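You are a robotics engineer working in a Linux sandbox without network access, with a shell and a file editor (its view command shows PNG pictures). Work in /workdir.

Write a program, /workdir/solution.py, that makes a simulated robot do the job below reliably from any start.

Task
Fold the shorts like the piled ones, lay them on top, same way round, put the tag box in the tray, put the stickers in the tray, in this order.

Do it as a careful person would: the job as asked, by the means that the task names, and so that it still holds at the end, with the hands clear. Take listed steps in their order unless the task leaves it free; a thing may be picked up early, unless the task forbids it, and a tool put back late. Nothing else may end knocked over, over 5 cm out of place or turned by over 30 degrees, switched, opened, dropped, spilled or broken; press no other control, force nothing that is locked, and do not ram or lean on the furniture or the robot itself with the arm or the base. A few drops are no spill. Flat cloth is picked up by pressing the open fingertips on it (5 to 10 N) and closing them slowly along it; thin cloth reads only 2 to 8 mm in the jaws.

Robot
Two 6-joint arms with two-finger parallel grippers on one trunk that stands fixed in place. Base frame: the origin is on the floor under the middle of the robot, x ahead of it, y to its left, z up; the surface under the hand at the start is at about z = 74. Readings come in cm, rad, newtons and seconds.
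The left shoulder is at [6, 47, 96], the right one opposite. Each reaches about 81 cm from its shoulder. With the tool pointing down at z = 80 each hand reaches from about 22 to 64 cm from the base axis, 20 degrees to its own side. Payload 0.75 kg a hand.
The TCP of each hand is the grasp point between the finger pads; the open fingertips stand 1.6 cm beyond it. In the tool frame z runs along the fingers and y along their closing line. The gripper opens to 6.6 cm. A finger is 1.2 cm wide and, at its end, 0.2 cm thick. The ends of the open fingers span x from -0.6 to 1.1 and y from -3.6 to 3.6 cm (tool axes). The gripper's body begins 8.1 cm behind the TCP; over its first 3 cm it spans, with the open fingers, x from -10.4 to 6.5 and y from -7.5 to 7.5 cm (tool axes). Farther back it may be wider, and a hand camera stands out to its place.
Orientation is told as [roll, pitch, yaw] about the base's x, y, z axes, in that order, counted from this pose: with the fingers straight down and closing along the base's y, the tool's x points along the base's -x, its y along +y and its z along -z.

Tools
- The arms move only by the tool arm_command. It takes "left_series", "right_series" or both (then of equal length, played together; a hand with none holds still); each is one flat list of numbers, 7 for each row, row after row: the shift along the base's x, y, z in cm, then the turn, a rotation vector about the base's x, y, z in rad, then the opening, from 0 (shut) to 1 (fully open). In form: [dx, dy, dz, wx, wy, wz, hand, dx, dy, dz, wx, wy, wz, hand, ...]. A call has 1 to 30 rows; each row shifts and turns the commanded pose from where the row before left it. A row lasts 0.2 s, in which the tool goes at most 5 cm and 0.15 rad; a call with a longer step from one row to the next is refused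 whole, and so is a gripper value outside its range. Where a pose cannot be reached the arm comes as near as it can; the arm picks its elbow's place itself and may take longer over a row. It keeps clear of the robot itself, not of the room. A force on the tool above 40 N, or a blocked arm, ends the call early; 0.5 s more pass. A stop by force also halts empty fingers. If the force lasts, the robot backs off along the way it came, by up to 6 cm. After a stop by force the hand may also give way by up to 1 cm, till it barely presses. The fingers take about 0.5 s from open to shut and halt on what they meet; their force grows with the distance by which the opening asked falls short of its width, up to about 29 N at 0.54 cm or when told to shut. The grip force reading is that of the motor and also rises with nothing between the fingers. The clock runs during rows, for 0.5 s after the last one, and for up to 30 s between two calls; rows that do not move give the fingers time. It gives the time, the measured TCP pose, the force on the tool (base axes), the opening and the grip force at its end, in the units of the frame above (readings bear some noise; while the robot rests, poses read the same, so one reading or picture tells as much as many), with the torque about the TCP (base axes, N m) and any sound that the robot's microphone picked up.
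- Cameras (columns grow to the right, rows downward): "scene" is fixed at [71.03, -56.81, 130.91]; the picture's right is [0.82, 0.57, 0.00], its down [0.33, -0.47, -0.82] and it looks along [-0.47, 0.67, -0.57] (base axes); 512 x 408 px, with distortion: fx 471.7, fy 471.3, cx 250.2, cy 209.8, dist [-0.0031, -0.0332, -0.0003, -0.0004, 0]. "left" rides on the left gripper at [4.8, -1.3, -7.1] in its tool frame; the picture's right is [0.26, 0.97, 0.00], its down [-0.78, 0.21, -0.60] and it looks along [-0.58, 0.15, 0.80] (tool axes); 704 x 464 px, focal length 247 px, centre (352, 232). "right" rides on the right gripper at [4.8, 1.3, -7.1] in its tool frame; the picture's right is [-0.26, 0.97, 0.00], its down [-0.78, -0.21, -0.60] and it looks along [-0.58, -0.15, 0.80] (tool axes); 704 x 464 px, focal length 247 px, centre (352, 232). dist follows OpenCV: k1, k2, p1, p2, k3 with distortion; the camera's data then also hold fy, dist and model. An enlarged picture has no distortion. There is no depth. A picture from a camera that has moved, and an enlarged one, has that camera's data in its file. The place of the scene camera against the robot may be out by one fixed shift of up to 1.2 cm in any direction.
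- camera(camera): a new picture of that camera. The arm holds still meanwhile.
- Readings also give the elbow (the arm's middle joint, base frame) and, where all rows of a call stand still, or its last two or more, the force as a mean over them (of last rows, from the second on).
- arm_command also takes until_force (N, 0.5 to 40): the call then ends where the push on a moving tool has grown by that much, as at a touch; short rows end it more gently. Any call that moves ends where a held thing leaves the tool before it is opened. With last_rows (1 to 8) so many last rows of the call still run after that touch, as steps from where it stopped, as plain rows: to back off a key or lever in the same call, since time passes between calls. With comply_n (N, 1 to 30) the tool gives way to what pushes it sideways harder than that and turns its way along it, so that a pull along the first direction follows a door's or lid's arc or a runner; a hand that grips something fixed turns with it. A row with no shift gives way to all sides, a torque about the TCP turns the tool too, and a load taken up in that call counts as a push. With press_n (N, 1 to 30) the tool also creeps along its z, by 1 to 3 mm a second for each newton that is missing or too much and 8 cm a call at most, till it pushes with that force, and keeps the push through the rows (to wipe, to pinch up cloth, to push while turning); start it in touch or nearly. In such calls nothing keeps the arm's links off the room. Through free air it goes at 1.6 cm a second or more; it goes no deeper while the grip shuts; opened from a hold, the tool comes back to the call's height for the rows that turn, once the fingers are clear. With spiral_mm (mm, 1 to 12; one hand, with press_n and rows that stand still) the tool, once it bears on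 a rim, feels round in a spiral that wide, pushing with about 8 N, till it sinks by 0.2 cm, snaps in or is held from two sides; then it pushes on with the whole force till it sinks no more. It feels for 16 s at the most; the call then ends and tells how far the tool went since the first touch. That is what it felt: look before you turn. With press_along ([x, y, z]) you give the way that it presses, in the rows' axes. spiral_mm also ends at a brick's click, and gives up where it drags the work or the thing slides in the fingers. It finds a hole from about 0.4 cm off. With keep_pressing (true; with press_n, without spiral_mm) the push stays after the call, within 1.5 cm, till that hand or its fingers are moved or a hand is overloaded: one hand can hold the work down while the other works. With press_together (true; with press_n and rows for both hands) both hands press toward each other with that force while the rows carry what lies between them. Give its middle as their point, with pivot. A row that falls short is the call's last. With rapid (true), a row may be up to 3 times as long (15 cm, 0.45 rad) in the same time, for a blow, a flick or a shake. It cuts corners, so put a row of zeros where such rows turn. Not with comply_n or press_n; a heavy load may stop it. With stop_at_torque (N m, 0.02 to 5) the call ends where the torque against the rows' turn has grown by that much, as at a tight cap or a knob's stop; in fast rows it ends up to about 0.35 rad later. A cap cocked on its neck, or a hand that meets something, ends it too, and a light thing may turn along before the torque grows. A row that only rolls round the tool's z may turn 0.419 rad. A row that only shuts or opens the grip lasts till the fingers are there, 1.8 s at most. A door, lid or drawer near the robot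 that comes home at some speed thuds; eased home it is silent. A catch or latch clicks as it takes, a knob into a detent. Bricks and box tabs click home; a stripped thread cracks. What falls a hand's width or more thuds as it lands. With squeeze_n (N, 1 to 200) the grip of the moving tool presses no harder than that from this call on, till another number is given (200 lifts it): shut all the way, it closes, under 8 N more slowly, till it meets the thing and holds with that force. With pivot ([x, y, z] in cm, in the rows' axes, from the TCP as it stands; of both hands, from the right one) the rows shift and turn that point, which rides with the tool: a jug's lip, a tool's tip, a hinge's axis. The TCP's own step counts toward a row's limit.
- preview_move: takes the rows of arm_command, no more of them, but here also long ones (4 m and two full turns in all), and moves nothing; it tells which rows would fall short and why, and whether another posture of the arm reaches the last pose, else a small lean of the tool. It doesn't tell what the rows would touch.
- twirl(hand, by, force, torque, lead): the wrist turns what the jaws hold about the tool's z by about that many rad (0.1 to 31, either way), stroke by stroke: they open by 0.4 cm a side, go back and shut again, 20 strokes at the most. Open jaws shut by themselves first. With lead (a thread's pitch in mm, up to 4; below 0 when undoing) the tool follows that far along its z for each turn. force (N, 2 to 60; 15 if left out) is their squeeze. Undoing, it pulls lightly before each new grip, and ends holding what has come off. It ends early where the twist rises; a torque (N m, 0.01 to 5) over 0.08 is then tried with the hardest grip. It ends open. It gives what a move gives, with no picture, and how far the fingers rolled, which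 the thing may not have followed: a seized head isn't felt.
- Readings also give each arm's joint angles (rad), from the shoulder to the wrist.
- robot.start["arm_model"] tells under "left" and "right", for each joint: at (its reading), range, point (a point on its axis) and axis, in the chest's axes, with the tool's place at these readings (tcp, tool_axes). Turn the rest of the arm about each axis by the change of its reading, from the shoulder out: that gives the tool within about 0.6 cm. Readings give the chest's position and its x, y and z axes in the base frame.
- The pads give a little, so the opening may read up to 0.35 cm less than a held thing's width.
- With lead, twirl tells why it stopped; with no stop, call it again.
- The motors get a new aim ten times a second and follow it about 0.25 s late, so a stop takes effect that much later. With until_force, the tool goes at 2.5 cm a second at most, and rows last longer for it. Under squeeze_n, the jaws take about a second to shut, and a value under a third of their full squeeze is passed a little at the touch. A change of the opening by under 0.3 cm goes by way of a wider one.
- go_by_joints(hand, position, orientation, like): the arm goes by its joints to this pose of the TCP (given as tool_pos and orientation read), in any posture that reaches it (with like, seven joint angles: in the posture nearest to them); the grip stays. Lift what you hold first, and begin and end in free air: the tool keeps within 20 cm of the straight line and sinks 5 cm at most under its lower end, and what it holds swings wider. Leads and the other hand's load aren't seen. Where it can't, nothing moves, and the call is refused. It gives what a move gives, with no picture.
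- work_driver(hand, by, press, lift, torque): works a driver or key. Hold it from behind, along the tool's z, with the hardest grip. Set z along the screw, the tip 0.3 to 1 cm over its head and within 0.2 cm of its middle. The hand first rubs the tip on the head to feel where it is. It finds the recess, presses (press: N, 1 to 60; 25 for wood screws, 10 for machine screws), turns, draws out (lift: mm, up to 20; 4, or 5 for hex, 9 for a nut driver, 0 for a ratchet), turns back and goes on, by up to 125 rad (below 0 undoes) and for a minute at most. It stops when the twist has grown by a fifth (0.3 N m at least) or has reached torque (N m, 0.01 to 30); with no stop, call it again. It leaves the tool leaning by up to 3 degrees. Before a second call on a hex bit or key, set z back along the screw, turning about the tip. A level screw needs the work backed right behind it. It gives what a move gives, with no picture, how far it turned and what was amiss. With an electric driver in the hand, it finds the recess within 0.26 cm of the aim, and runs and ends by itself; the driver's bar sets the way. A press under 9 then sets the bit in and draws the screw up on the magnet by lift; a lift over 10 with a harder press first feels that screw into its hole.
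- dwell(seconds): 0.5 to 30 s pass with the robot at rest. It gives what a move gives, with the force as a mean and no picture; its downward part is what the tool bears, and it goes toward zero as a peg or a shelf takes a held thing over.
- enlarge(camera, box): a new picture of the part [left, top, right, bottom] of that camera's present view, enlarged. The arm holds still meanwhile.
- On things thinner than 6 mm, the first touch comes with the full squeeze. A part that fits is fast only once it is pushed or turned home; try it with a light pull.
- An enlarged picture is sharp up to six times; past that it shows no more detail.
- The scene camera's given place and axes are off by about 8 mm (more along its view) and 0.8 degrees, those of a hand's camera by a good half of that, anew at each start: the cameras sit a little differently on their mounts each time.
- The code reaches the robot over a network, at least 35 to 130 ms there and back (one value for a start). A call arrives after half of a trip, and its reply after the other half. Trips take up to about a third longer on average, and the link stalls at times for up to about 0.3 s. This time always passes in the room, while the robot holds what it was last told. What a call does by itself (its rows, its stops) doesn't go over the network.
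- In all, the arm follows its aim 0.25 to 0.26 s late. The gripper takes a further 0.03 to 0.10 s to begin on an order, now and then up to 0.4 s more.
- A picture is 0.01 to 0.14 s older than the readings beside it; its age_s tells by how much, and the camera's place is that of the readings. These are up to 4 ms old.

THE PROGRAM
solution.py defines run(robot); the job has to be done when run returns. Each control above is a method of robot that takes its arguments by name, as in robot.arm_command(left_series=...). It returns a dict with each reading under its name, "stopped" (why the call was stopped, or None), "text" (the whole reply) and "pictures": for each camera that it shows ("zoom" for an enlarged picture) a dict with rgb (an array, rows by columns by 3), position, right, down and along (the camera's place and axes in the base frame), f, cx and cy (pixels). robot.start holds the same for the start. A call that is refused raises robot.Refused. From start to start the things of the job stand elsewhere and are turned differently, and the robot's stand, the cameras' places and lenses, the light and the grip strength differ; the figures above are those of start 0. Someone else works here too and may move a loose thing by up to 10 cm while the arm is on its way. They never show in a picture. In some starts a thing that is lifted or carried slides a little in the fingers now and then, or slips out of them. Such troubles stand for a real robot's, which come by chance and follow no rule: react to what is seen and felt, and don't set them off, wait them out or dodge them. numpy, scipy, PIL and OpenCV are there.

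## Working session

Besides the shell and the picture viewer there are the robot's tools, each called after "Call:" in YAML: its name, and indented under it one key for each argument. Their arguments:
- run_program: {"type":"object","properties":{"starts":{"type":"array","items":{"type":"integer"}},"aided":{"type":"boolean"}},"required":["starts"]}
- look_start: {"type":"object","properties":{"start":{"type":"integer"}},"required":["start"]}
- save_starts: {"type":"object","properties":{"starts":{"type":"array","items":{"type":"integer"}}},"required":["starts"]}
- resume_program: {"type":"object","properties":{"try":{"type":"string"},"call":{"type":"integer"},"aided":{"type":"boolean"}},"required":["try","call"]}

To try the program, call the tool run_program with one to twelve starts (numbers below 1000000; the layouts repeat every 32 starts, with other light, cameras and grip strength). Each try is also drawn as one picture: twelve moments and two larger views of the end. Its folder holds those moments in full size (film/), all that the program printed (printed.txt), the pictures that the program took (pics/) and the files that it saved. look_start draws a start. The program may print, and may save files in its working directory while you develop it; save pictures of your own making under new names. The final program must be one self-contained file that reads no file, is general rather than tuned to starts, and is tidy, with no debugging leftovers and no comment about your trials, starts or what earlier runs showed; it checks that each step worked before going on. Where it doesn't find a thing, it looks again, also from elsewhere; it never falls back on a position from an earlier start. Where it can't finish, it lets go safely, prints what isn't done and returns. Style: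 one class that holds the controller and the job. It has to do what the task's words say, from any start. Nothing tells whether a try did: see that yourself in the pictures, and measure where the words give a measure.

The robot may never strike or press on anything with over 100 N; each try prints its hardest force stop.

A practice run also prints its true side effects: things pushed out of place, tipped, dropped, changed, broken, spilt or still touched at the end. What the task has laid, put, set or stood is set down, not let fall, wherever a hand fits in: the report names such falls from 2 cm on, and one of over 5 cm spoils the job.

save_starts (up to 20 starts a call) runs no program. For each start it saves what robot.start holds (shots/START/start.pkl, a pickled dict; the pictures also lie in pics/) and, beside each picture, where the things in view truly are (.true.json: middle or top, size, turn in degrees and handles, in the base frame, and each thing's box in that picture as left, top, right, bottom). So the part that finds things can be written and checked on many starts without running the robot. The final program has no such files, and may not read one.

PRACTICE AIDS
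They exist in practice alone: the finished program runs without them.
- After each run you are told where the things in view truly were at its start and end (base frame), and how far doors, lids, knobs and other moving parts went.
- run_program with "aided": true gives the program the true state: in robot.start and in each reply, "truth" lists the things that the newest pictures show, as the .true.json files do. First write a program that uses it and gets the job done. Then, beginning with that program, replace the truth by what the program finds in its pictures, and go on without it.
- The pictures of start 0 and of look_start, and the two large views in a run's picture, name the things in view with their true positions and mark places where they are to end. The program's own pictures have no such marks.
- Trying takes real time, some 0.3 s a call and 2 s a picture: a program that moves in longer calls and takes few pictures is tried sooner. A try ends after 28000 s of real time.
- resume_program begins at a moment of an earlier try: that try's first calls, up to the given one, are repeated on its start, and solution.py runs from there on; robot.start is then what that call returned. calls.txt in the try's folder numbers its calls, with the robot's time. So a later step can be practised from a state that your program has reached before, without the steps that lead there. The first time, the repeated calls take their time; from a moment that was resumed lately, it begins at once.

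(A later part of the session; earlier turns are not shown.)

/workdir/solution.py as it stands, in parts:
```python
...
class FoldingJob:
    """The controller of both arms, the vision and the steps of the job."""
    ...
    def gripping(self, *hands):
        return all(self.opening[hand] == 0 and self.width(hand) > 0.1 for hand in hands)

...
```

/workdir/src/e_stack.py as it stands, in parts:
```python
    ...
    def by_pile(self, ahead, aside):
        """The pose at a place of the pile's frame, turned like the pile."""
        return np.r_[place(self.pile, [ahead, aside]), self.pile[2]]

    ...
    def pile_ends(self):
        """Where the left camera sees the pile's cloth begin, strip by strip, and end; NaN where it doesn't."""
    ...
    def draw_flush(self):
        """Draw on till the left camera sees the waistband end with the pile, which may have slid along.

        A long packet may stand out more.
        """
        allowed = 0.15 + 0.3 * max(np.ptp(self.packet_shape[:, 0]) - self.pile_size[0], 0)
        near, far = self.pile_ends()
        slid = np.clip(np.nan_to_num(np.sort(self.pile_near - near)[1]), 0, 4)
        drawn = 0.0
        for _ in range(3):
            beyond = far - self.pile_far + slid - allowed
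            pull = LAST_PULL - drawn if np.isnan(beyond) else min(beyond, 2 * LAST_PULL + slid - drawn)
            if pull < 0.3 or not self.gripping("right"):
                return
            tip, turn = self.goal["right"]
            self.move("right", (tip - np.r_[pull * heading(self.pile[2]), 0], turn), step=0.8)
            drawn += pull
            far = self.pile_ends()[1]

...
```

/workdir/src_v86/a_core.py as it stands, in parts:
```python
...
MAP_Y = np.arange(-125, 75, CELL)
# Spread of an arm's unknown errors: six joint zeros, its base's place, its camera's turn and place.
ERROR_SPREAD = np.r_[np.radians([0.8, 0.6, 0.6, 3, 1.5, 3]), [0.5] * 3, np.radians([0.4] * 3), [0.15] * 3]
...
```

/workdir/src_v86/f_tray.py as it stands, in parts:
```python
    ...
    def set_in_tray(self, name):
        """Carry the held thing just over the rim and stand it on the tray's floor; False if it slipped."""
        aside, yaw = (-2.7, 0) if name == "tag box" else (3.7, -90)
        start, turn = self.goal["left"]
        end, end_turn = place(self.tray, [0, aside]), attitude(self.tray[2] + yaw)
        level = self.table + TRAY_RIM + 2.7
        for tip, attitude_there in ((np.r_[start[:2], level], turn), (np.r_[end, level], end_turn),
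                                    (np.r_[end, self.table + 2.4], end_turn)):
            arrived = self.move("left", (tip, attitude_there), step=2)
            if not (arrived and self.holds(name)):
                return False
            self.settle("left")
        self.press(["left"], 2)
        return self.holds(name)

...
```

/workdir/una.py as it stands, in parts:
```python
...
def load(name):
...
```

Call:
resume_program:
  try: "088_start346"
  call: 214

```text
start 346: the program ran to its end; ended at 381 s after 35 calls; force stops 0; side effects: none; picture: runs/091_start346/film.png
truly, at the start (base frame, cm): red shorts middle [48.8, -38.0, 74.3], its own corners (two of the hem, then the upper outer ends) [[25.0, -6.3, 74.6], [25.0, -69.7, 74.6], [73.0, -57.8, 74.7], [72.9, -18.5, 75.1]], the middle of its top edge [73.0, -38.0, 74.2], 100% lying open; tag box middle [34.4, 12.5, 75.4], turned 113.0 degrees; order tray top [48.0, 6.0, 74.4], turned -90.0 degrees; stickers middle [32.5, 2.0, 75.3], turned 33.0 degrees; tray middle [48.0, 6.0, 76.0], turned -90.0 degrees
truly, at the end (base frame, cm): red shorts middle [43.0, -86.1, 78.1], its own corners (two of the hem, then the upper outer ends) [[49.4, -103.0, 76.9], [51.6, -102.1, 78.0], [58.8, -90.4, 77.6], [53.6, -95.6, 79.2]], the middle of its top edge [57.5, -77.2, 79.9], 31% lying open; tag box middle [34.4, 12.5, 75.4], turned 113.0 degrees; order tray top [48.0, 6.0, 74.4], turned -90.0 degrees; stickers middle [32.5, 2.0, 75.3], turned 33.0 degrees; tray middle [48.0, 6.0, 76.0], turned -90.0 degrees; folded red shorts middle [44.0, -88.3, 76.4], turned -93.0 degrees; folded red shorts middle [43.1, -89.2, 74.8], turned -95.0 degrees
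tip [-9.5  1.1] 4.8 w 0.9 slid [-0.1 -0.1  0.2 -0.4  0.2 -0.4 -0.2] far 1.8
tip [-9.5  1.2] 4.9 w 0.92 slid [-0.1 -0.1  0.2 -0.1  0.2 -0.4  0.1] far 1.7
tip [-10.2   1.4] 4.9 w 0.9 slid [ 0.4  0.4  0.6  0.3  0.4 -0.4  0.1] far 1.1
overhang [ 1.  -0.2  0.6  0.2]
```

```bash
cd /workdir && cat src/*.py > solution.py && cp solution.py final_092.py && python3 -m py_compile solution.py && diff final_086.py solution.py; grep -n "far_edge\|pile_edge" solution.py; awk 'length>120' solution.py
```

```text
823,824c823,824
<     def far_edge(self):
<         """How far ahead of the pile's middle the left camera sees the cloth on the pile end; NaN if it doesn't."""
---
>     def pile_ends(self):
>         """Where the left camera sees the pile's cloth begin, strip by strip, and end; NaN where it doesn't."""
827,829c827,831
<         strips = [ahead[(np.abs(aside - middle) < 1) & (ahead < self.pile_size[0])] for middle in range(-14, 15, 2)]
<         ends = sorted(strip.max() for strip in strips if len(strip))
<         return np.mean(ends[-7:-1]) if len(ends) > 6 else np.nan
---
>         strips = [ahead[(np.abs(aside - middle) < 1) & (np.abs(ahead) < self.pile_size[0])]
>                   for middle in range(-14, 15, 2)]
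>         near = np.array([strip.min() if len(strip) else np.nan for strip in strips[-8:-1]])
>         far = sorted(strip.max() for strip in strips if len(strip))
>         return near, np.mean(far[-7:-1]) if len(far) > 6 else np.nan
839c841
<         self.pile_edge = self.far_edge()
---
>         self.pile_near, self.pile_far = self.pile_ends()
904c906,909
<         """Draw on till the left camera sees the waistband end with the pile; a long packet may stand out more."""
---
>         """Draw on till the left camera sees the waistband end with the pile, which may have slid along.
> 
>         A long packet may stand out more.
>         """
905a911,912
>         near, far = self.pile_ends()
>         slid = np.clip(np.nan_to_num(np.sort(self.pile_near - near)[1]), 0, 4)
908,909c915,916
<             beyond = self.far_edge() - self.pile_edge - allowed
<             pull = LAST_PULL - drawn if np.isnan(beyond) else min(beyond, 2 * LAST_PULL - drawn)
---
>             beyond = far - self.pile_far + slid - allowed
>             pull = LAST_PULL - drawn if np.isnan(beyond) else min(beyond, 2 * LAST_PULL + slid - drawn)
914a922
>             far = self.pile_ends()[1]
```

Call:
run_program:
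  starts: [366,367,369,373,377,378,379,381,382,385,409,410]

```text
start 366: the program ran to its end; ended at 549 s after 374 calls; force stops 0; side effects: none; picture: runs/092_start366/film.png
truly, at the start (base frame, cm): red shorts middle [48.8, -38.0, 74.3], its own corners (two of the hem, then the upper outer ends) [[25.0, -6.3, 74.6], [25.0, -69.7, 74.6], [73.0, -57.8, 74.7], [72.9, -18.5, 75.1]], the middle of its top edge [73.0, -38.0, 74.2], 100% lying open; tag box middle [33.0, 21.7, 75.4], turned 142.0 degrees; order tray top [48.0, 6.0, 74.4], turned -90.0 degrees; stickers middle [34.6, -0.9, 75.3], turned 122.0 degrees; tray middle [48.0, 6.0, 76.0], turned -90.0 degrees
truly, at the end (base frame, cm): red shorts middle [41.2, -85.0, 78.1], its own corners (two of the hem, then the upper outer ends) [[51.1, -100.1, 76.6], [53.0, -100.4, 78.1], [56.7, -87.4, 77.6], [54.8, -89.1, 79.1]], the middle of its top edge [53.0, -69.9, 78.9], 31% lying open; tag box middle [47.9, 3.5, 75.8], turned -179.0 degrees; order tray top [47.9, 6.1, 74.4], turned -89.0 degrees; stickers middle [47.6, 10.1, 75.7], turned 33.0 degrees

start 367: the program ran to its end; ended at 591 s after 385 calls; force stops 0; side effects: none; picture: runs/092_start367/film.png
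truly, at the start (base frame, cm): red shorts middle [48.8, -38.0, 74.3], its own corners (two of the hem, then the upper outer ends) [[25.0, -6.3, 74.6], [25.0, -69.7, 74.6], [73.0, -57.8, 74.7], [72.9, -18.5, 75.1]], the middle of its top edge [73.0, -38.0, 74.2], 100% lying open; tag box middle [33.7, 9.7, 75.4], turned 105.0 degrees; order tray top [48.0, 6.0, 74.4], turned -90.0 degrees; stickers middle [32.0, -1.5, 75.3], turned 155.0 degrees; tray middle [48.0, 6.0, 76.0], turned -90.0 degrees
truly, at the end (base frame, cm): red shorts middle [40.2, -84.9, 78.1], its own corners (two of the hem, then the upper outer ends) [[46.1, -101.9, 77.3], [47.7, -102.3, 78.3], [55.4, -91.5, 77.7], [53.5, -91.6, 80.0]], the middle of its top edge [56.1, -72.8, 79.2], 31% lying open; tag box middle [48.5, 3.5, 75.8], turned 179.0 degrees; order tray top [47.9, 6.0, 74.4], turned -90.0 degrees; stickers middle [47.7, 9.9, 75.7], turned 67.0 degrees

start 369: the program ran to its end; ended at 564 s after 364 calls; force stops 1, the hardest at 40 N; side effects: none; picture: runs/092_start369/film.png
truly, at the start (base frame, cm): red shorts middle [48.8, -33.0, 74.3], its own corners (two of the hem, then the upper outer ends) [[25.0, -1.3, 74.6], [25.0, -64.7, 74.6], [73.0, -52.8, 74.7], [72.9, -13.5, 75.1]], the middle of its top edge [73.0, -33.0, 74.2], 100% lying open; tag box middle [32.5, 17.0, 75.4], turned -133.0 degrees; order tray top [48.0, 11.0, 74.4], turned -90.0 degrees; stickers middle [35.4, 4.8, 75.3], turned 6.0 degrees; tray middle [48.0, 11.0, 76.0], turned -90.0 degrees
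truly, at the end (base frame, cm): red shorts middle [44.7, -81.6, 78.1], its own corners (two of the hem, then the upper outer ends) [[51.9, -98.9, 77.1], [54.2, -98.6, 78.1], [58.8, -88.0, 77.7], [57.4, -87.4, 79.6]], the middle of its top edge [58.8, -68.6, 78.5], 30% lying open; tag box middle [47.9, 8.4, 75.8], turned 179.0 degrees; order tray top [48.0, 11.0, 74.4], turned -90.0 degrees; stickers middle [47.8, 14.4, 75.7], turned -80.0 degrees

start 373: the program ran to its end; ended at 575 s after 395 calls; force stops 0; side effects: order tray was pushed out of place; picture: runs/092_start373/film.png
truly, at the start (base frame, cm): red shorts middle [48.8, -18.0, 74.3], its own corners (two of the hem, then the upper outer ends) [[25.0, 13.7, 74.6], [25.0, -49.7, 74.6], [73.0, -37.8, 74.7], [72.9, 1.5, 75.1]], the middle of its top edge [73.0, -18.0, 74.2], 100% lying open; tag box middle [28.6, 39.3, 75.4], turned -65.0 degrees; order tray top [48.0, 26.0, 74.4], turned -90.0 degrees; stickers middle [26.4, 25.8, 75.3], turned -14.0 degrees; tray middle [48.0, 26.0, 76.0], turned -90.0 degrees
truly, at the end (base frame, cm): red shorts middle [41.8, -65.2, 78.1], its own corners (two of the hem, then the upper outer ends) [[51.8, -80.1, 76.9], [51.8, -81.9, 77.5], [56.4, -70.1, 77.8], [54.4, -70.3, 80.3]], the middle of its top edge [54.9, -51.0, 78.6], 30% lying open; tag box middle [52.9, 22.4, 75.8], turned -12.0 degrees; order tray top [53.7, 24.9, 74.4], turned -101.0 degrees; stickers middle [45.6, 27.4, 76.7], turned -93.0 degrees; folded red shorts middle [42.9, -67.4, 76.4], turned -83.0 degrees; tray middle [53.7, 24.9, 76.0], turned -101.0 degrees
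Stopped: the stickers was not found. Not done: put the stickers in the tray.

start 377: the program ran to its end; ended at 549 s after 367 calls; force stops 0; side effects: none; picture: runs/092_start377/film.png
truly, at the start (base frame, cm): red shorts middle [53.8, -28.0, 74.3], its own corners (two of the hem, then the upper outer ends) [[30.0, 3.7, 74.6], [30.0, -59.7, 74.6], [78.0, -47.8, 74.7], [77.9, -8.5, 75.1]], the middle of its top edge [78.0, -28.0, 74.2], 100% lying open; tag box middle [38.6, 24.1, 75.4], turned 49.0 degrees; order tray top [53.0, 16.0, 74.4], turned -90.0 degrees; stickers middle [38.6, 11.6, 75.3], turned -79.0 degrees; tray middle [53.0, 16.0, 76.0], turned -90.0 degrees
truly, at the end (base frame, cm): red shorts middle [47.2, -74.0, 78.1], its own corners (two of the hem, then the upper outer ends) [[54.7, -89.3, 77.3], [57.1, -90.1, 77.3], [64.0, -77.7, 77.7], [61.4, -78.2, 78.7]], the middle of its top edge [60.9, -58.8, 78.5], 32% lying open; tag box middle [53.1, 13.1, 75.8], turned 0.0 degrees; order tray top [53.0, 16.0, 74.4], turned -90.0 degrees; stickers middle [52.5, 19.9, 75.7], turned -167.0 degrees

start 378: the program ran to its end; ended at 574 s after 387 calls; force stops 0; side effects: none; picture: runs/092_start378/film.png
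truly, at the start (base frame, cm): red shorts middle [48.8, -38.0, 74.3], its own corners (two of the hem, then the upper outer ends) [[25.0, -6.3, 74.6], [25.0, -69.7, 74.6], [73.0, -57.8, 74.7], [72.9, -18.5, 75.1]], the middle of its top edge [73.0, -38.0, 74.2], 100% lying open; tag box middle [34.4, 12.5, 75.4], turned 113.0 degrees; order tray top [48.0, 6.0, 74.4], turned -90.0 degrees; stickers middle [32.5, 2.0, 75.3], turned 33.0 degrees; tray middle [48.0, 6.0, 76.0], turned -90.0 degrees
truly, at the end (base frame, cm): red shorts middle [41.5, -85.5, 78.1], its own corners (two of the hem, then the upper outer ends) [[49.6, -102.3, 76.8], [50.9, -102.1, 77.9], [56.1, -90.2, 77.6], [54.2, -91.5, 79.6]], the middle of its top edge [55.0, -72.7, 79.1], 31% lying open; tag box middle [47.6, 3.7, 75.8], turned -179.0 degrees; order tray top [48.0, 6.0, 74.4], turned -90.0 degrees; stickers middle [47.7, 10.1, 75.7], turned -50.0 degrees

start 379: the program ran to its end; ended at 539 s after 350 calls; force stops 0; side effects: none; picture: runs/092_start379/film.png
truly, at the start (base frame, cm): red shorts middle [53.8, -23.0, 74.3], its own corners (two of the hem, then the upper outer ends) [[30.0, 8.7, 74.6], [30.0, -54.7, 74.6], [78.0, -42.8, 74.7], [77.9, -3.5, 75.1]], the middle of its top edge [78.0, -23.0, 74.2], 100% lying open; tag box middle [36.9, 28.3, 75.4], turned -2.0 degrees; order tray top [53.0, 21.0, 74.4], turned -90.0 degrees; stickers middle [33.1, 15.6, 75.3], turned 167.0 degrees; tray middle [53.0, 21.0, 76.0], turned -90.0 degrees
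truly, at the end (base frame, cm): red shorts middle [43.1, -71.5, 78.1], its own corners (two of the hem, then the upper outer ends) [[49.5, -88.7, 77.4], [50.5, -88.7, 78.3], [58.7, -77.5, 77.5], [56.1, -78.6, 78.7]], the middle of its top edge [58.6, -59.2, 79.1], 30% lying open; tag box middle [52.7, 18.2, 75.8], turned 0.0 degrees; order tray top [53.0, 21.0, 74.4], turned -90.0 degrees; stickers middle [52.6, 24.6, 75.7], turned 79.0 degrees

start 381: the program ran to its end; ended at 574 s after 377 calls; force stops 0; side effects: none; picture: runs/092_start381/film.png
truly, at the start (base frame, cm): red shorts middle [53.8, -28.0, 74.3], its own corners (two of the hem, then the upper outer ends) [[30.0, 3.7, 74.6], [30.0, -59.7, 74.6], [78.0, -47.8, 74.7], [77.9, -8.5, 75.1]], the middle of its top edge [78.0, -28.0, 74.2], 100% lying open; tag box middle [41.4, 32.0, 75.4], turned 22.0 degrees; order tray top [53.0, 16.0, 74.4], turned -90.0 degrees; stickers middle [38.7, 13.0, 75.3], turned 10.0 degrees; tray middle [53.0, 16.0, 76.0], turned -90.0 degrees
truly, at the end (base frame, cm): red shorts middle [45.4, -73.7, 78.1], its own corners (two of the hem, then the upper outer ends) [[51.9, -91.4, 78.2], [54.8, -90.9, 77.8], [58.6, -81.0, 77.7], [58.3, -79.5, 79.6]], the middle of its top edge [59.8, -61.3, 77.6], 30% lying open; tag box middle [52.6, 13.5, 75.8], turned 2.0 degrees; order tray top [52.5, 17.7, 74.4], turned -90.0 degrees; stickers middle [52.2, 19.2, 75.7], turned -151.0 degrees

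start 382: the program ran to its end; ended at 558 s after 385 calls; force stops 0; side effects: none; picture: runs/092_start382/film.png
truly, at the start (base frame, cm): red shorts middle [48.8, -38.0, 74.3], its own corners (two of the hem, then the upper outer ends) [[25.0, -6.3, 74.6], [25.0, -69.7, 74.6], [73.0, -57.8, 74.7], [72.9, -18.5, 75.1]], the middle of its top edge [73.0, -38.0, 74.2], 100% lying open; tag box middle [41.7, 21.8, 75.4], turned 177.0 degrees; order tray top [48.0, 6.0, 74.4], turned -90.0 degrees; stickers middle [34.7, 0.8, 75.3], turned 110.0 degrees; tray middle [48.0, 6.0, 76.0], turned -90.0 degrees
truly, at the end (base frame, cm): red shorts middle [41.3, -84.9, 78.1], its own corners (two of the hem, then the upper outer ends) [[49.5, -101.7, 76.7], [50.8, -100.0, 77.9], [57.1, -88.4, 77.5], [54.7, -91.0, 79.0]], the middle of its top edge [55.0, -72.4, 79.3], 31% lying open; tag box middle [48.1, 3.5, 75.8], turned 180.0 degrees; order tray top [48.0, 6.0, 74.4], turned -90.0 degrees; stickers middle [47.7, 10.0, 75.7], turned 19.0 degrees

start 385: the program ran to its end; ended at 522 s after 357 calls; force stops 0; side effects: none; picture: runs/092_start385/film.png
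truly, at the start (base frame, cm): red shorts middle [53.8, -28.0, 74.3], its own corners (two of the hem, then the upper outer ends) [[30.0, 3.7, 74.6], [30.0, -59.7, 74.6], [78.0, -47.8, 74.7], [77.9, -8.5, 75.1]], the middle of its top edge [78.0, -28.0, 74.2], 100% lying open; tag box middle [31.6, 14.6, 75.4], turned 27.0 degrees; order tray top [53.0, 16.0, 74.4], turned -90.0 degrees; stickers middle [40.9, 11.5, 75.3], turned 91.0 degrees; tray middle [53.0, 16.0, 76.0], turned -90.0 degrees
truly, at the end (base frame, cm): red shorts middle [50.2, -76.0, 78.1], its own corners (two of the hem, then the upper outer ends) [[57.4, -91.9, 77.8], [59.9, -92.5, 77.6], [65.6, -81.5, 77.6], [63.7, -80.5, 79.7]], the middle of its top edge [63.9, -62.0, 78.2], 31% lying open; tag box middle [52.8, 13.6, 75.8], turned -1.0 degrees; order tray top [53.0, 16.1, 74.4], turned -90.0 degrees; stickers middle [52.3, 19.7, 75.7], turned 8.0 degrees

start 409: the program ran to its end; ended at 561 s after 381 calls; force stops 0; side effects: none; picture: runs/092_start409/film.png
truly, at the start (base frame, cm): red shorts middle [53.8, -28.0, 74.3], its own corners (two of the hem, then the upper outer ends) [[30.0, 3.7, 74.6], [30.0, -59.7, 74.6], [78.0, -47.8, 74.7], [77.9, -8.5, 75.1]], the middle of its top edge [78.0, -28.0, 74.2], 100% lying open; tag box middle [38.6, 24.1, 75.4], turned 49.0 degrees; order tray top [53.0, 16.0, 74.4], turned -90.0 degrees; stickers middle [38.6, 11.6, 75.3], turned -79.0 degrees; tray middle [53.0, 16.0, 76.0], turned -90.0 degrees
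truly, at the end (base frame, cm): red shorts middle [48.7, -74.5, 78.1], its own corners (two of the hem, then the upper outer ends) [[54.2, -89.2, 77.5], [57.7, -91.4, 76.9], [65.9, -77.3, 77.3], [63.2, -80.2, 78.8]], the middle of its top edge [62.7, -61.0, 79.6], 33% lying open; tag box middle [52.7, 13.5, 75.8], turned 1.0 degrees; order tray top [53.0, 16.0, 74.4], turned -90.0 degrees; stickers middle [52.7, 19.8, 75.7], turned -168.0 degrees

start 410: the program ran to its end; ended at 535 s after 359 calls; force stops 0; side effects: none; picture: runs/092_start410/film.png
truly, at the start (base frame, cm): red shorts middle [48.8, -38.0, 74.3], its own corners (two of the hem, then the upper outer ends) [[25.0, -6.3, 74.6], [25.0, -69.7, 74.6], [73.0, -57.8, 74.7], [72.9, -18.5, 75.1]], the middle of its top edge [73.0, -38.0, 74.2], 100% lying open; tag box middle [34.4, 12.5, 75.4], turned 113.0 degrees; order tray top [48.0, 6.0, 74.4], turned -90.0 degrees; stickers middle [32.5, 2.0, 75.3], turned 33.0 degrees; tray middle [48.0, 6.0, 76.0], turned -90.0 degrees
truly, at the end (base frame, cm): red shorts middle [41.5, -85.9, 78.1], its own corners (two of the hem, then the upper outer ends) [[46.8, -103.0, 78.4], [48.8, -102.5, 79.3], [57.1, -91.0, 77.6], [54.8, -92.8, 79.0]], the middle of its top edge [56.7, -74.4, 79.5], 31% lying open; tag box middle [47.6, 3.5, 75.8], turned 180.0 degrees; order tray top [48.0, 6.0, 74.4], turned -90.0 degrees; stickers middle [48.1, 9.5, 75.7], turned -57.0 degrees
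```

```bash
cd /workdir && python3 - <<'EOF'
s=open('ends.py').read().rstrip().rstrip('}')
s+=''''092_start366':"51.1 -100.1 53.0 -100.4 56.7 -87.4 54.8 -89.1 53.0 -69.9",
'092_start367':"46.1 -101.9 47.7 -102.3 55.4 -91.5 53.5 -91.6 56.1 -72.8",
'092_start369':"51.9 -98.9 54.2 -98.6 58.8 -88.0 57.4 -87.4 58.8 -68.6",
'092_start373':"51.8 -80.1 51.8 -81.9 56.4 -70.1 54.4 -70.3 54.9 -51.0",
'092_start377':"54.7 -89.3 57.1 -90.1 64.0 -77.7 61.4 -78.2 60.9 -58.8",
'092_start378':"49.6 -102.3 50.9 -102.1 56.1 -90.2 54.2 -91.5 55.0 -72.7",
'092_start379':"49.5 -88.7 50.5 -88.7 58.7 -77.5 56.1 -78.6 58.6 -59.2",
'092_start381':"51.9 -91.4 54.8 -90.9 58.6 -81.0 58.3 -79.5 59.8 -61.3",
'092_start382':"49.5 -101.7 50.8 -100.0 57.1 -88.4 54.7 -91.0 55.0 -72.4",
'092_start385':"57.4 -91.9 59.9 -92.5 65.6 -81.5 63.7 -80.5 63.9 -62.0",
'092_start409':"54.2 -89.2 57.7 -91.4 65.9 -77.3 63.2 -80.2 62.7 -61.0",
'092_start410':"46.8 -103.0 48.8 -102.5 57.1 -91.0 54.8 -92.8 56.7 -74.4",
}
'''
open('ends.py','w').write(s)
EOF
(OMP_NUM_THREADS=1 python3 una.py 092 > una092.txt 2>&1 &) ; tail -128 runs/092_start373/calls.txt | sed 's/ s arm_command/a/;s/ s camera/C/' | tr '\n' ';'; echo; echo; tail -75 runs/092_start381/calls.txt | sed 's/ s arm_command/a/;s/ s camera/C/' | tr '\n' ';'; python3 - <<'EOF'
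import glob,cv2,numpy as np,json
F=sorted(glob.glob('runs/092_start373/pics/*.png'));last=max(i for i,f in enumerate(F) if 'right' in f);F=F[last+1:]
ims=[]
for f in F:
    p=np.round(json.load(open(f[:-4]+'.json'))['position'],1);print(f[-12:],p)
    im=cv2.resize(cv2.imread(f),(440,290));cv2.putText(im,f[-12:-9]+str(p),(5,20),0,0.6,(0,0,255),2);ims.append(im)
ims=ims[1:25]
while len(ims)%4: ims.append(ims[0]*0)
cv2.imwrite('view/l.png',np.vstack([np.hstack(ims[i:i+4]) for i in range(0,len(ims),4)]))
EOF
```

```text
268 408.3a;269 408.4C;270 410.6a;271 412.0a;272 413.1a;273 415.0a;274 417.0a;275 417.0C;276 418.3a;277 418.4C;278 421.2a;279 421.2C;280 422.5a;281 422.6C;282 424.7a;283 428.7a;284 428.8C;285 430.0a;286 430.1C;287 432.9a;288 433.0C;289 434.2a;290 434.3C;291 437.2a;292 437.3C;293 438.6a;294 438.6C;295 448.1a;296 448.1C;297 448.7 s preview_move;298 450.1a;299 451.0a;300 452.2a;301 456.2a;302 457.6a;303 459.4a;304 462.2a;305 462.3C;306 463.5a;307 463.6C;308 466.4a;309 466.5C;310 467.8a;311 467.8C;312 470.7a;313 470.8C;314 472.1a;315 472.1C;316 481.5a;317 481.6C;318 482.1 s preview_move;319 483.5a;320 484.7a;321 487.5a;322 488.7a;323 489.5a;324 492.9a;325 493.7a;326 494.9a;327 495.7a;328 498.3a;329 499.9a;330 501.1a;331 502.9a;332 502.9C;333 505.5a;334 505.6C;335 506.8a;336 506.9C;337 509.8a;338 509.8C;339 511.1a;340 511.1C;341 514.1a;342 514.1C;343 515.4a;344 515.5C;345 517.8a;346 517.9C;347 518.0 s preview_move;348 519.4a;349 520.6a;350 521.4a;351 524.0a;352 525.2a;353 526.0a;354 529.4a;355 530.2a;356 531.4a;357 532.7a;358 533.5a;359 536.1a;360 537.3a;361 539.1a;362 542.7a;363 542.7C;364 544.0a;365 544.0C;366 546.9a;367 547.0C;368 548.2a;369 548.3C;370 551.2a;371 551.3C;372 552.5a;373 552.6C;374 555.3a;375 555.4C;376 556.6a;377 556.7C;378 559.4a;379 559.5C;380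 560.7a;381 560.8C;382 563.2a;383 563.3C;384 564.5a;385 564.6C;386 566.5a;387 566.6C;388 567.8a;389 567.9C;390 570.0a;391 570.1C;392 571.3a;393 571.4C;394 573.9a;395 574.7a;

303 480.3a;304 481.1a;305 483.8a;306 484.8a;307 485.9a;308 486.7a;309 489.3a;310 490.8a;311 492.4a;312 494.2a;313 494.2C;314 496.5a;315 496.6C;316 498.6a;317 498.6C;318 501.5a;319 501.5C;320 503.2a;321 503.2C;322 506.1a;323 506.2C;324 508.2a;325 508.3C;326 510.6a;327 510.6C;328 510.7 s preview_move;329 512.1a;330 512.9a;331 514.0a;332 516.2a;333 517.4a;334 518.1a;335 518.9a;336 522.3a;337 524.5a;338 526.2a;339 529.7a;340 529.8C;341 530.9a;342 531.0C;343 533.9a;344 534.8a;345 534.9C;346 536.0a;347 536.1C;348 539.0a;349 539.0C;350 540.6a;351 540.7C;352 543.1a;353 543.2C;354 543.3 s preview_move;355 544.7a;356 545.4a;357 546.6a;358 547.4a;359 548.1a;360 548.9a;361 551.1a;362 552.2a;363 553.0a;364 553.8a;365 557.1a;366 557.9a;367 558.7a;368 559.5a;369 560.7a;370 561.6a;371 564.2a;372 565.8a;373 567.4a;374 569.1a;375 569.2C;376 572.8a;377 573.6a;325_left.png [ 32.7  23.4 109.4]
327_left.png [ 32.6  23.5 109.4]
329_left.png [ 47.7  34.  101.6]
331_left.png [ 47.8  33.9 101.7]
333_left.png [ 26.5  27.9 111.7]
335_left.png [ 26.4  27.9 111.7]
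338_left.png [25.6 42.9 90.3]
347_left.png [ 31.7  24.1 109.6]
349_left.png [ 31.8  24.  109.6]
351_left.png [ 47.2  34.  101.4]
353_left.png [ 47.2  34.  101.4]
355_left.png [ 26.   28.2 111.5]
358_left.png [ 25.9  28.3 111.5]
360_left.png [28.7 49.3 90.2]
376_left.png [42.4 21.9 92. ]
378_left.png [ 32.5  23.8 109.2]
380_left.png [ 32.4  23.8 109.2]
382_left.png [ 47.3  33.9 101.7]
384_left.png [ 47.4  33.9 101.7]
386_left.png [ 26.2  28.4 111.9]
388_left.png [ 26.2  28.4 111.8]
390_left.png [21.  24.  90.5]
408_left.png [ 31.7  24.6 109. ]
410_left.png [ 31.7  24.5 109.1]
412_left.png [ 52.4  33.4 101.5]
414_left.png [ 52.4  33.4 101.5]
416_left.png [ 31.3  27.8 111.3]
418_left.png [ 31.1  27.8 111.3]
421_left.png [ 38.9  48.9 105.6]
423_left.png [ 39.   49.  105.6]
425_left.png [ 30.4  18.2 101.7]
427_left.png [ 30.5  18.1 101.7]
429_left.png [ 31.3  38.2 101.6]
431_left.png [ 31.3  38.2 101.6]
433_left.png [ 48.   36.  107.2]
435_left.png [ 48.1  36.  107.2]
437_left.png [ 44.6  18.1 107.3]
439_left.png [ 44.7  18.1 107.3]
```

View /workdir/view/l.png

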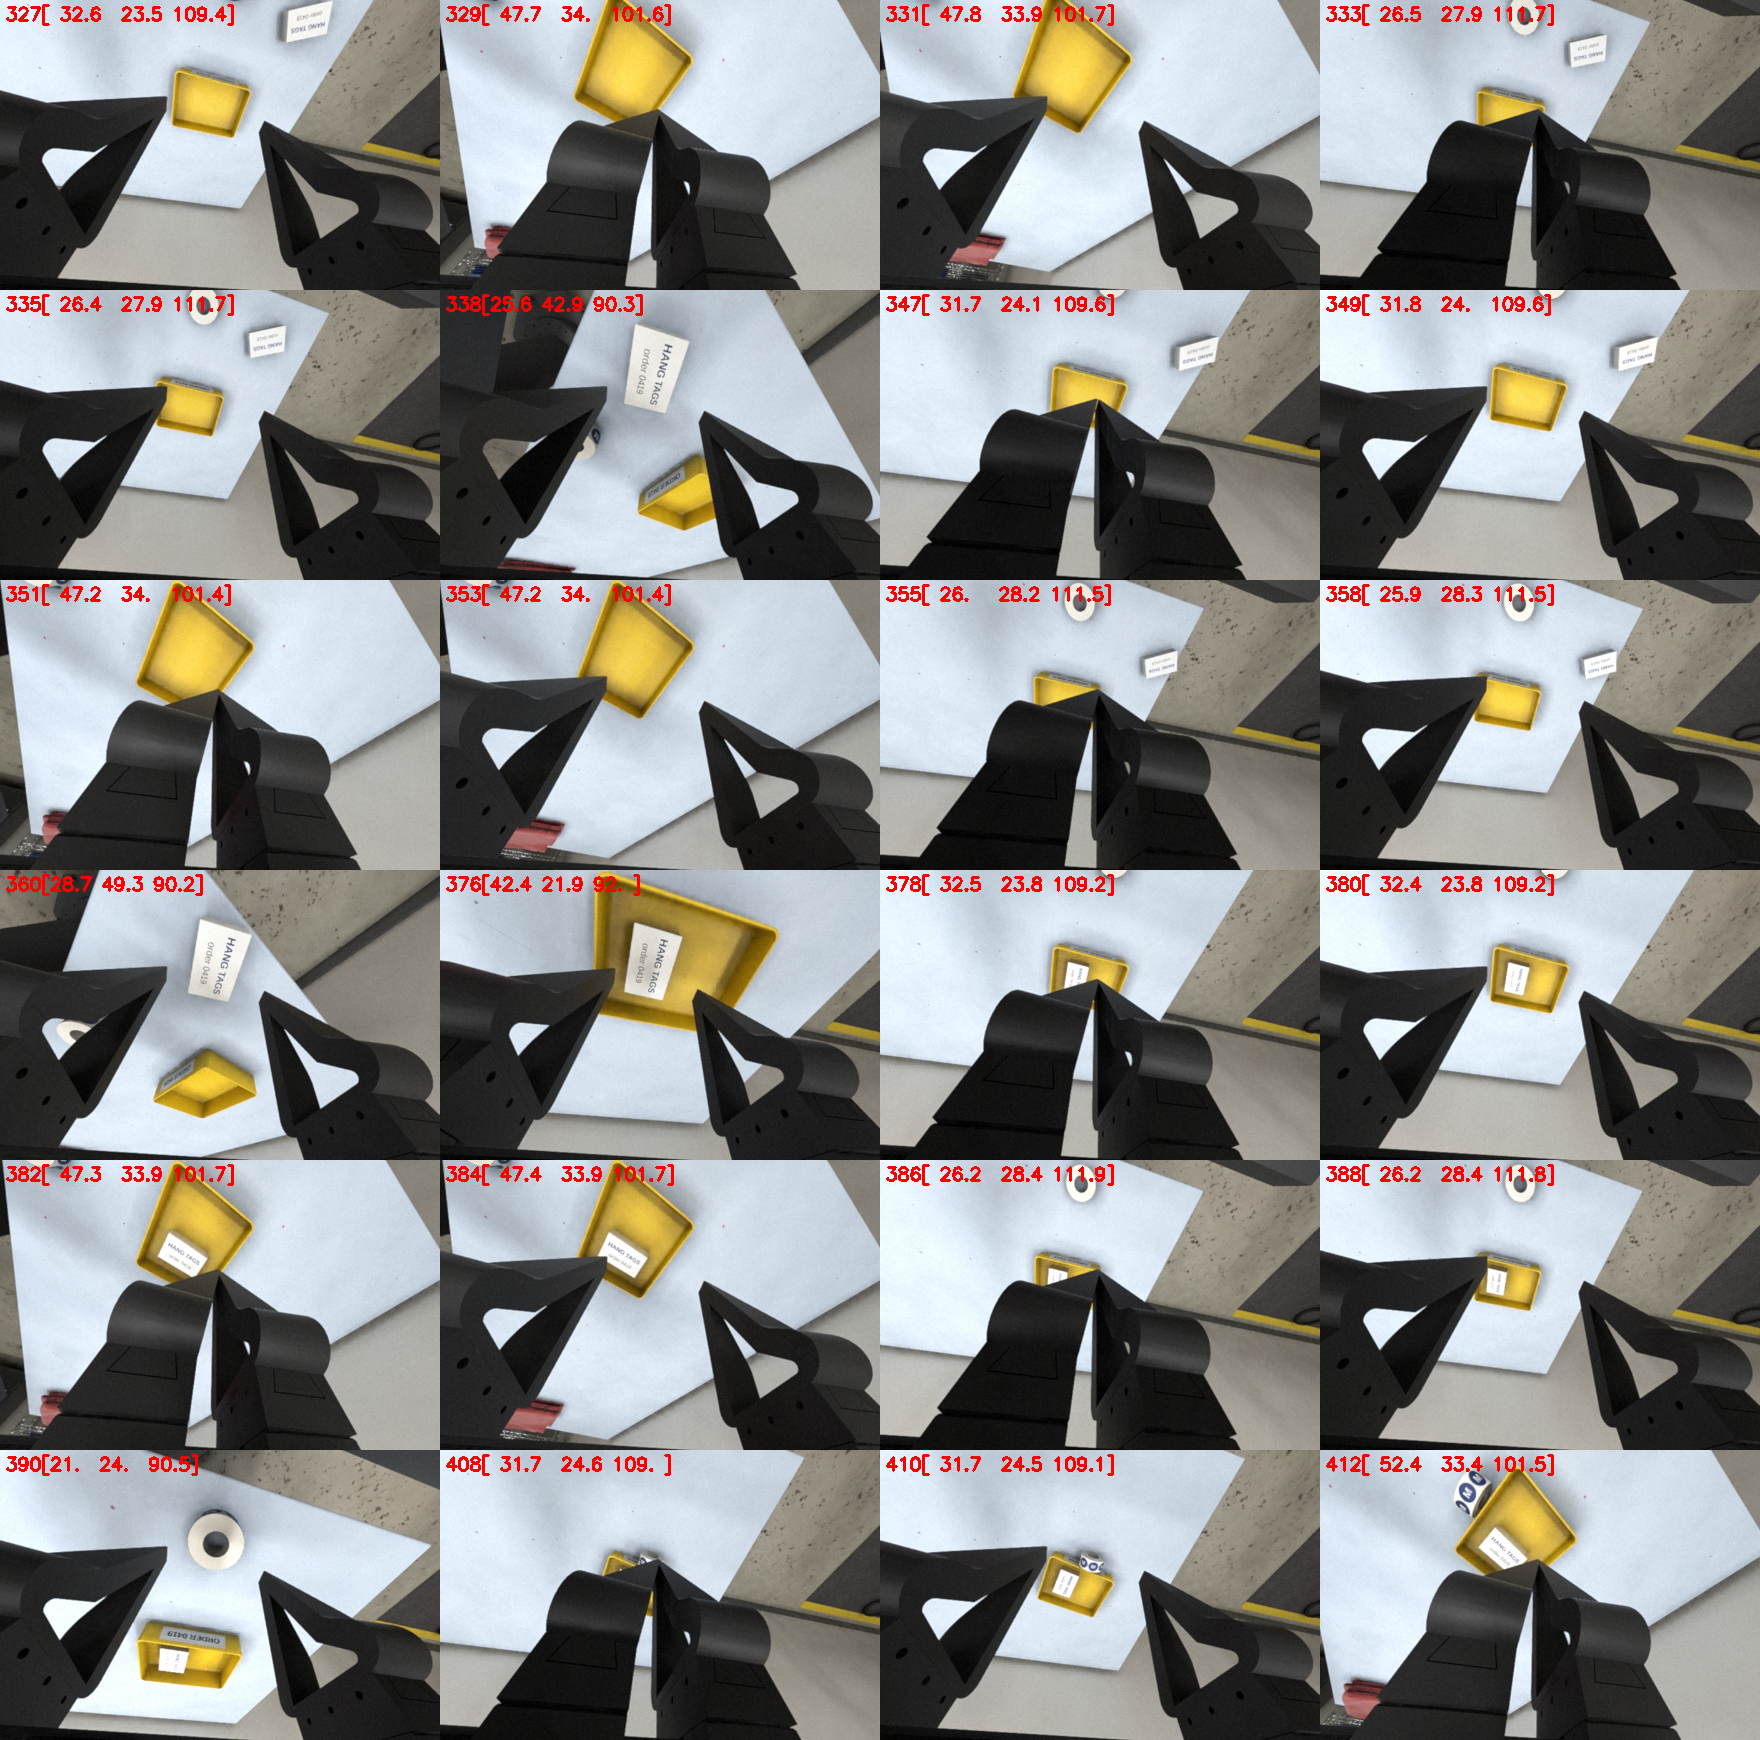

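View /workdir/runs/092_start373/film.png

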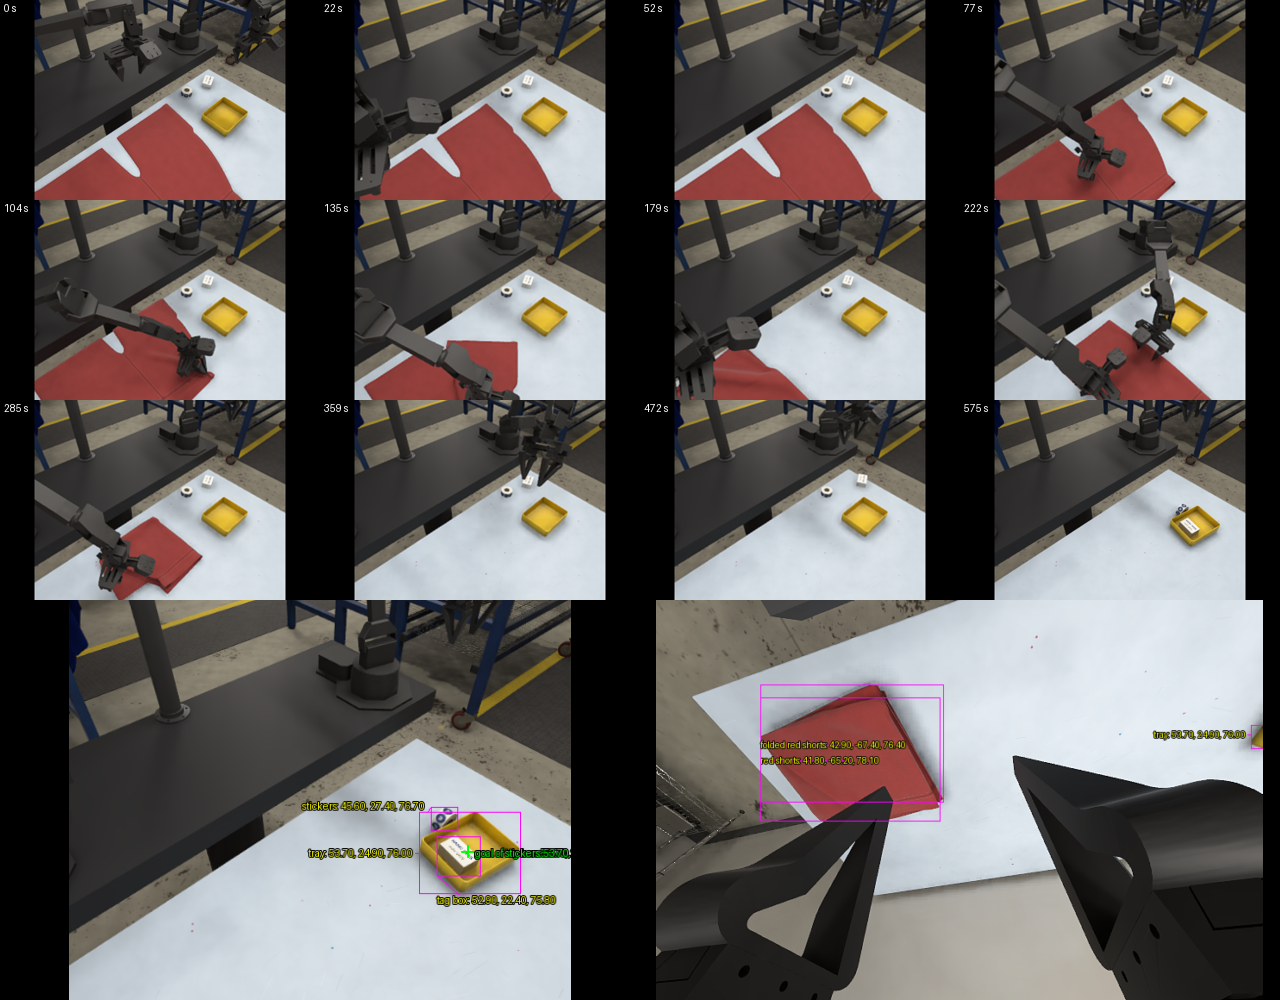

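```bash
cd /workdir && sed -i 's/level = self.table + TRAY_RIM + 2.7/level = self.table + TRAY_RIM + 4.5/; s/Carry the held thing just over the rim and stand/Carry the held thing clear of the rim and stand/' src/f_tray.py && cat src/*.py > solution.py && cp solution.py final_093.py && python3 -m py_compile solution.py && diff final_092.py solution.py; for i in $(seq 60); do pgrep -f "una.py 09[2]$" >/dev/null || break; sleep 1; done; cat una092.txt
```

```text
1071c1071
<         """Carry the held thing just over the rim and stand it on the tray's floor; False if it slipped."""
---
>         """Carry the held thing clear of the rim and stand it on the tray's floor; False if it slipped."""
1075c1075
<         level = self.table + TRAY_RIM + 2.7
---
>         level = self.table + TRAY_RIM + 4.5
092_start366 seen overhang far/left/near/right [-0.2  0.9  0.5 -0.3] true far/left/right [-0.   0.  -1.5]
092_start367 seen overhang far/left/near/right [-0.3  0.1  1.8  0.4] true far/left/right [-0.9 -0.7 -1.2]
092_start369 seen overhang far/left/near/right [-1.1  0.1  2.2  1. ] true far/left/right [-2.  -1.5 -0.4]
092_start373 seen overhang far/left/near/right [-0.3 -0.3  0.5  0.7] true far/left/right [-0.5 -1.1 -0.3]
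092_start377 seen overhang far/left/near/right [-0.2  2.5  3.  -1. ] true far/left/right [-0.4  2.2 -2.6]
092_start378 seen overhang far/left/near/right [-1.8  1.4  2.2 -0.8] true far/left/right [-1.8  0.2 -2.2]
092_start379 seen overhang far/left/near/right [ 0.8 -0.3  0.5  0.5] true far/left/right [ 0.2 -1.3 -0.8]
092_start381 seen overhang far/left/near/right [-1.1  0.2  0.7  0.3] true far/left/right [-1.5 -0.7 -0.8]
092_start382 seen overhang far/left/near/right [0.7 0.6 0.4 0. ] true far/left/right [ 0.6 -1.4 -1.5]
092_start385 seen overhang far/left/near/right [-0.3  1.2  1.5 -0.3] true far/left/right [-0.4  0.9 -2.1]
092_start409 seen overhang far/left/near/right [ 1.5  1.5  2.2 -0.2] true far/left/right [ 1.5 -0.1 -1.3]
092_start410 seen overhang far/left/near/right [-0.9  0.2  1.7  0.1] true far/left/right [-0.8 -1.4 -1.4]
```

View /workdir/view/t.png

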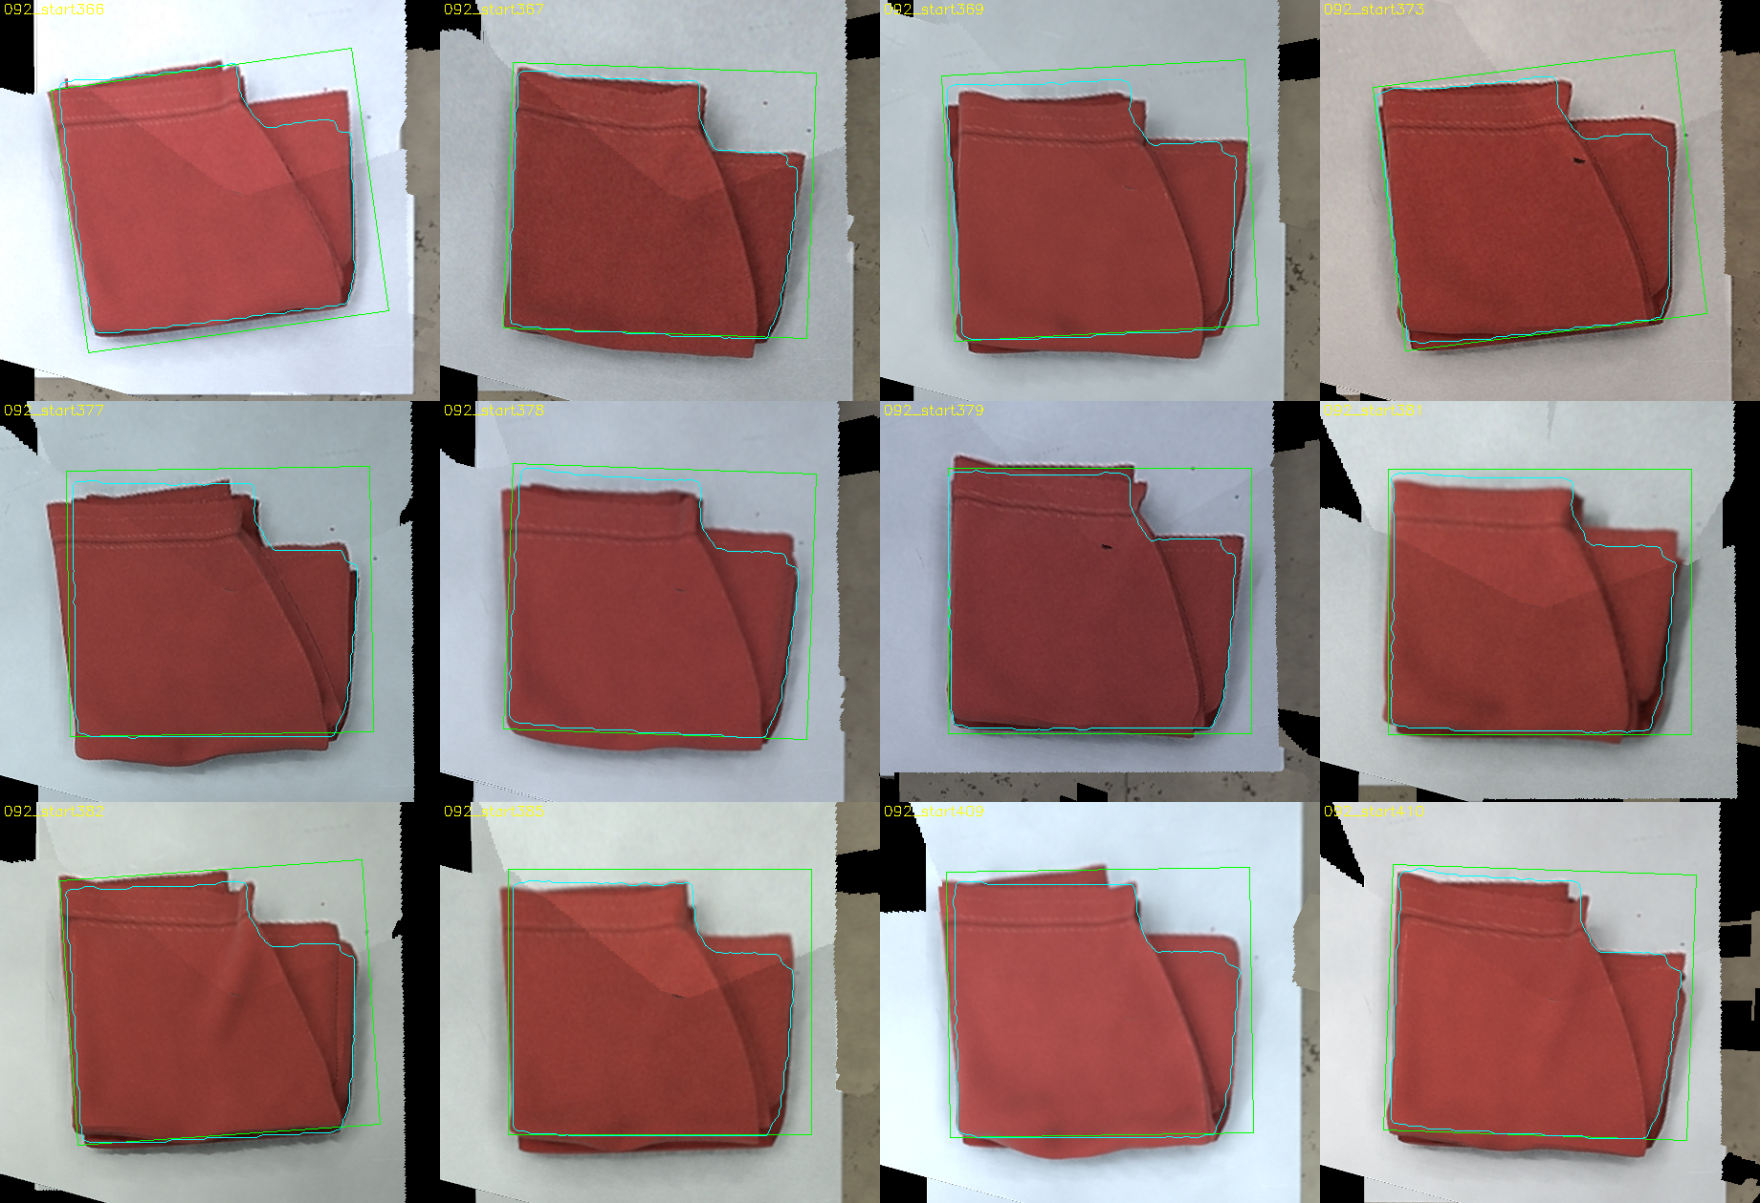

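```bash
cd /workdir && python3 - <<'EOF'
s=open('src/e_stack.py').read()
a='''            if pull < 0.3 or not self.gripping("right"):
                return
'''
b='''            far = self.pile_ends()[1]
'''
assert s.count(a)==1 and s.count(b)==1
s=s.replace(a,a.replace('return','break')).replace(b,b+"        self.pile = self.by_pile(-slid, 0)\n")
open('src/e_stack.py','w').write(s)
EOF
cat src/*.py > solution.py && cp solution.py final_093.py && diff final_092.py solution.py; python3 - <<'EOF'
import numpy as np,solution as S
for near,far in ((np.full(7,-15.5),15.0),(np.full(7,np.nan),np.nan)):
    j=S.FoldingJob.__new__(S.FoldingJob)
    j.packet_shape=np.array([[-13.,0],[13,0]]);j.pile_size=np.array([26.,29]);j.pile=np.array([44.,-80,0]);j.pile_near=np.full(7,-14.);j.pile_far=13.
    j.pile_ends=lambda:(near,far);j.gripping=lambda h:True;j.goal={'right':(np.zeros(3),None)};j.move=lambda h,w,step:print(' pull',w[0])
    j.draw_flush();print(j.pile)
EOF
```

```text
918c918
<                 return
---
>                 break
922a923
>         self.pile = self.by_pile(-slid, 0)
1071c1072
<         """Carry the held thing just over the rim and stand it on the tray's floor; False if it slipped."""
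---
>         """Carry the held thing clear of the rim and stand it on the tray's floor; False if it slipped."""
1075c1076
<         level = self.table + TRAY_RIM + 2.7
---
>         level = self.table + TRAY_RIM + 4.5
 pull [-3.35  0.    0.  ]
 pull [-0.75  0.    0.  ]
[ 42.5 -80.    0. ]
 pull [-1.3  0.   0. ]
[ 44. -80.   0.]
```

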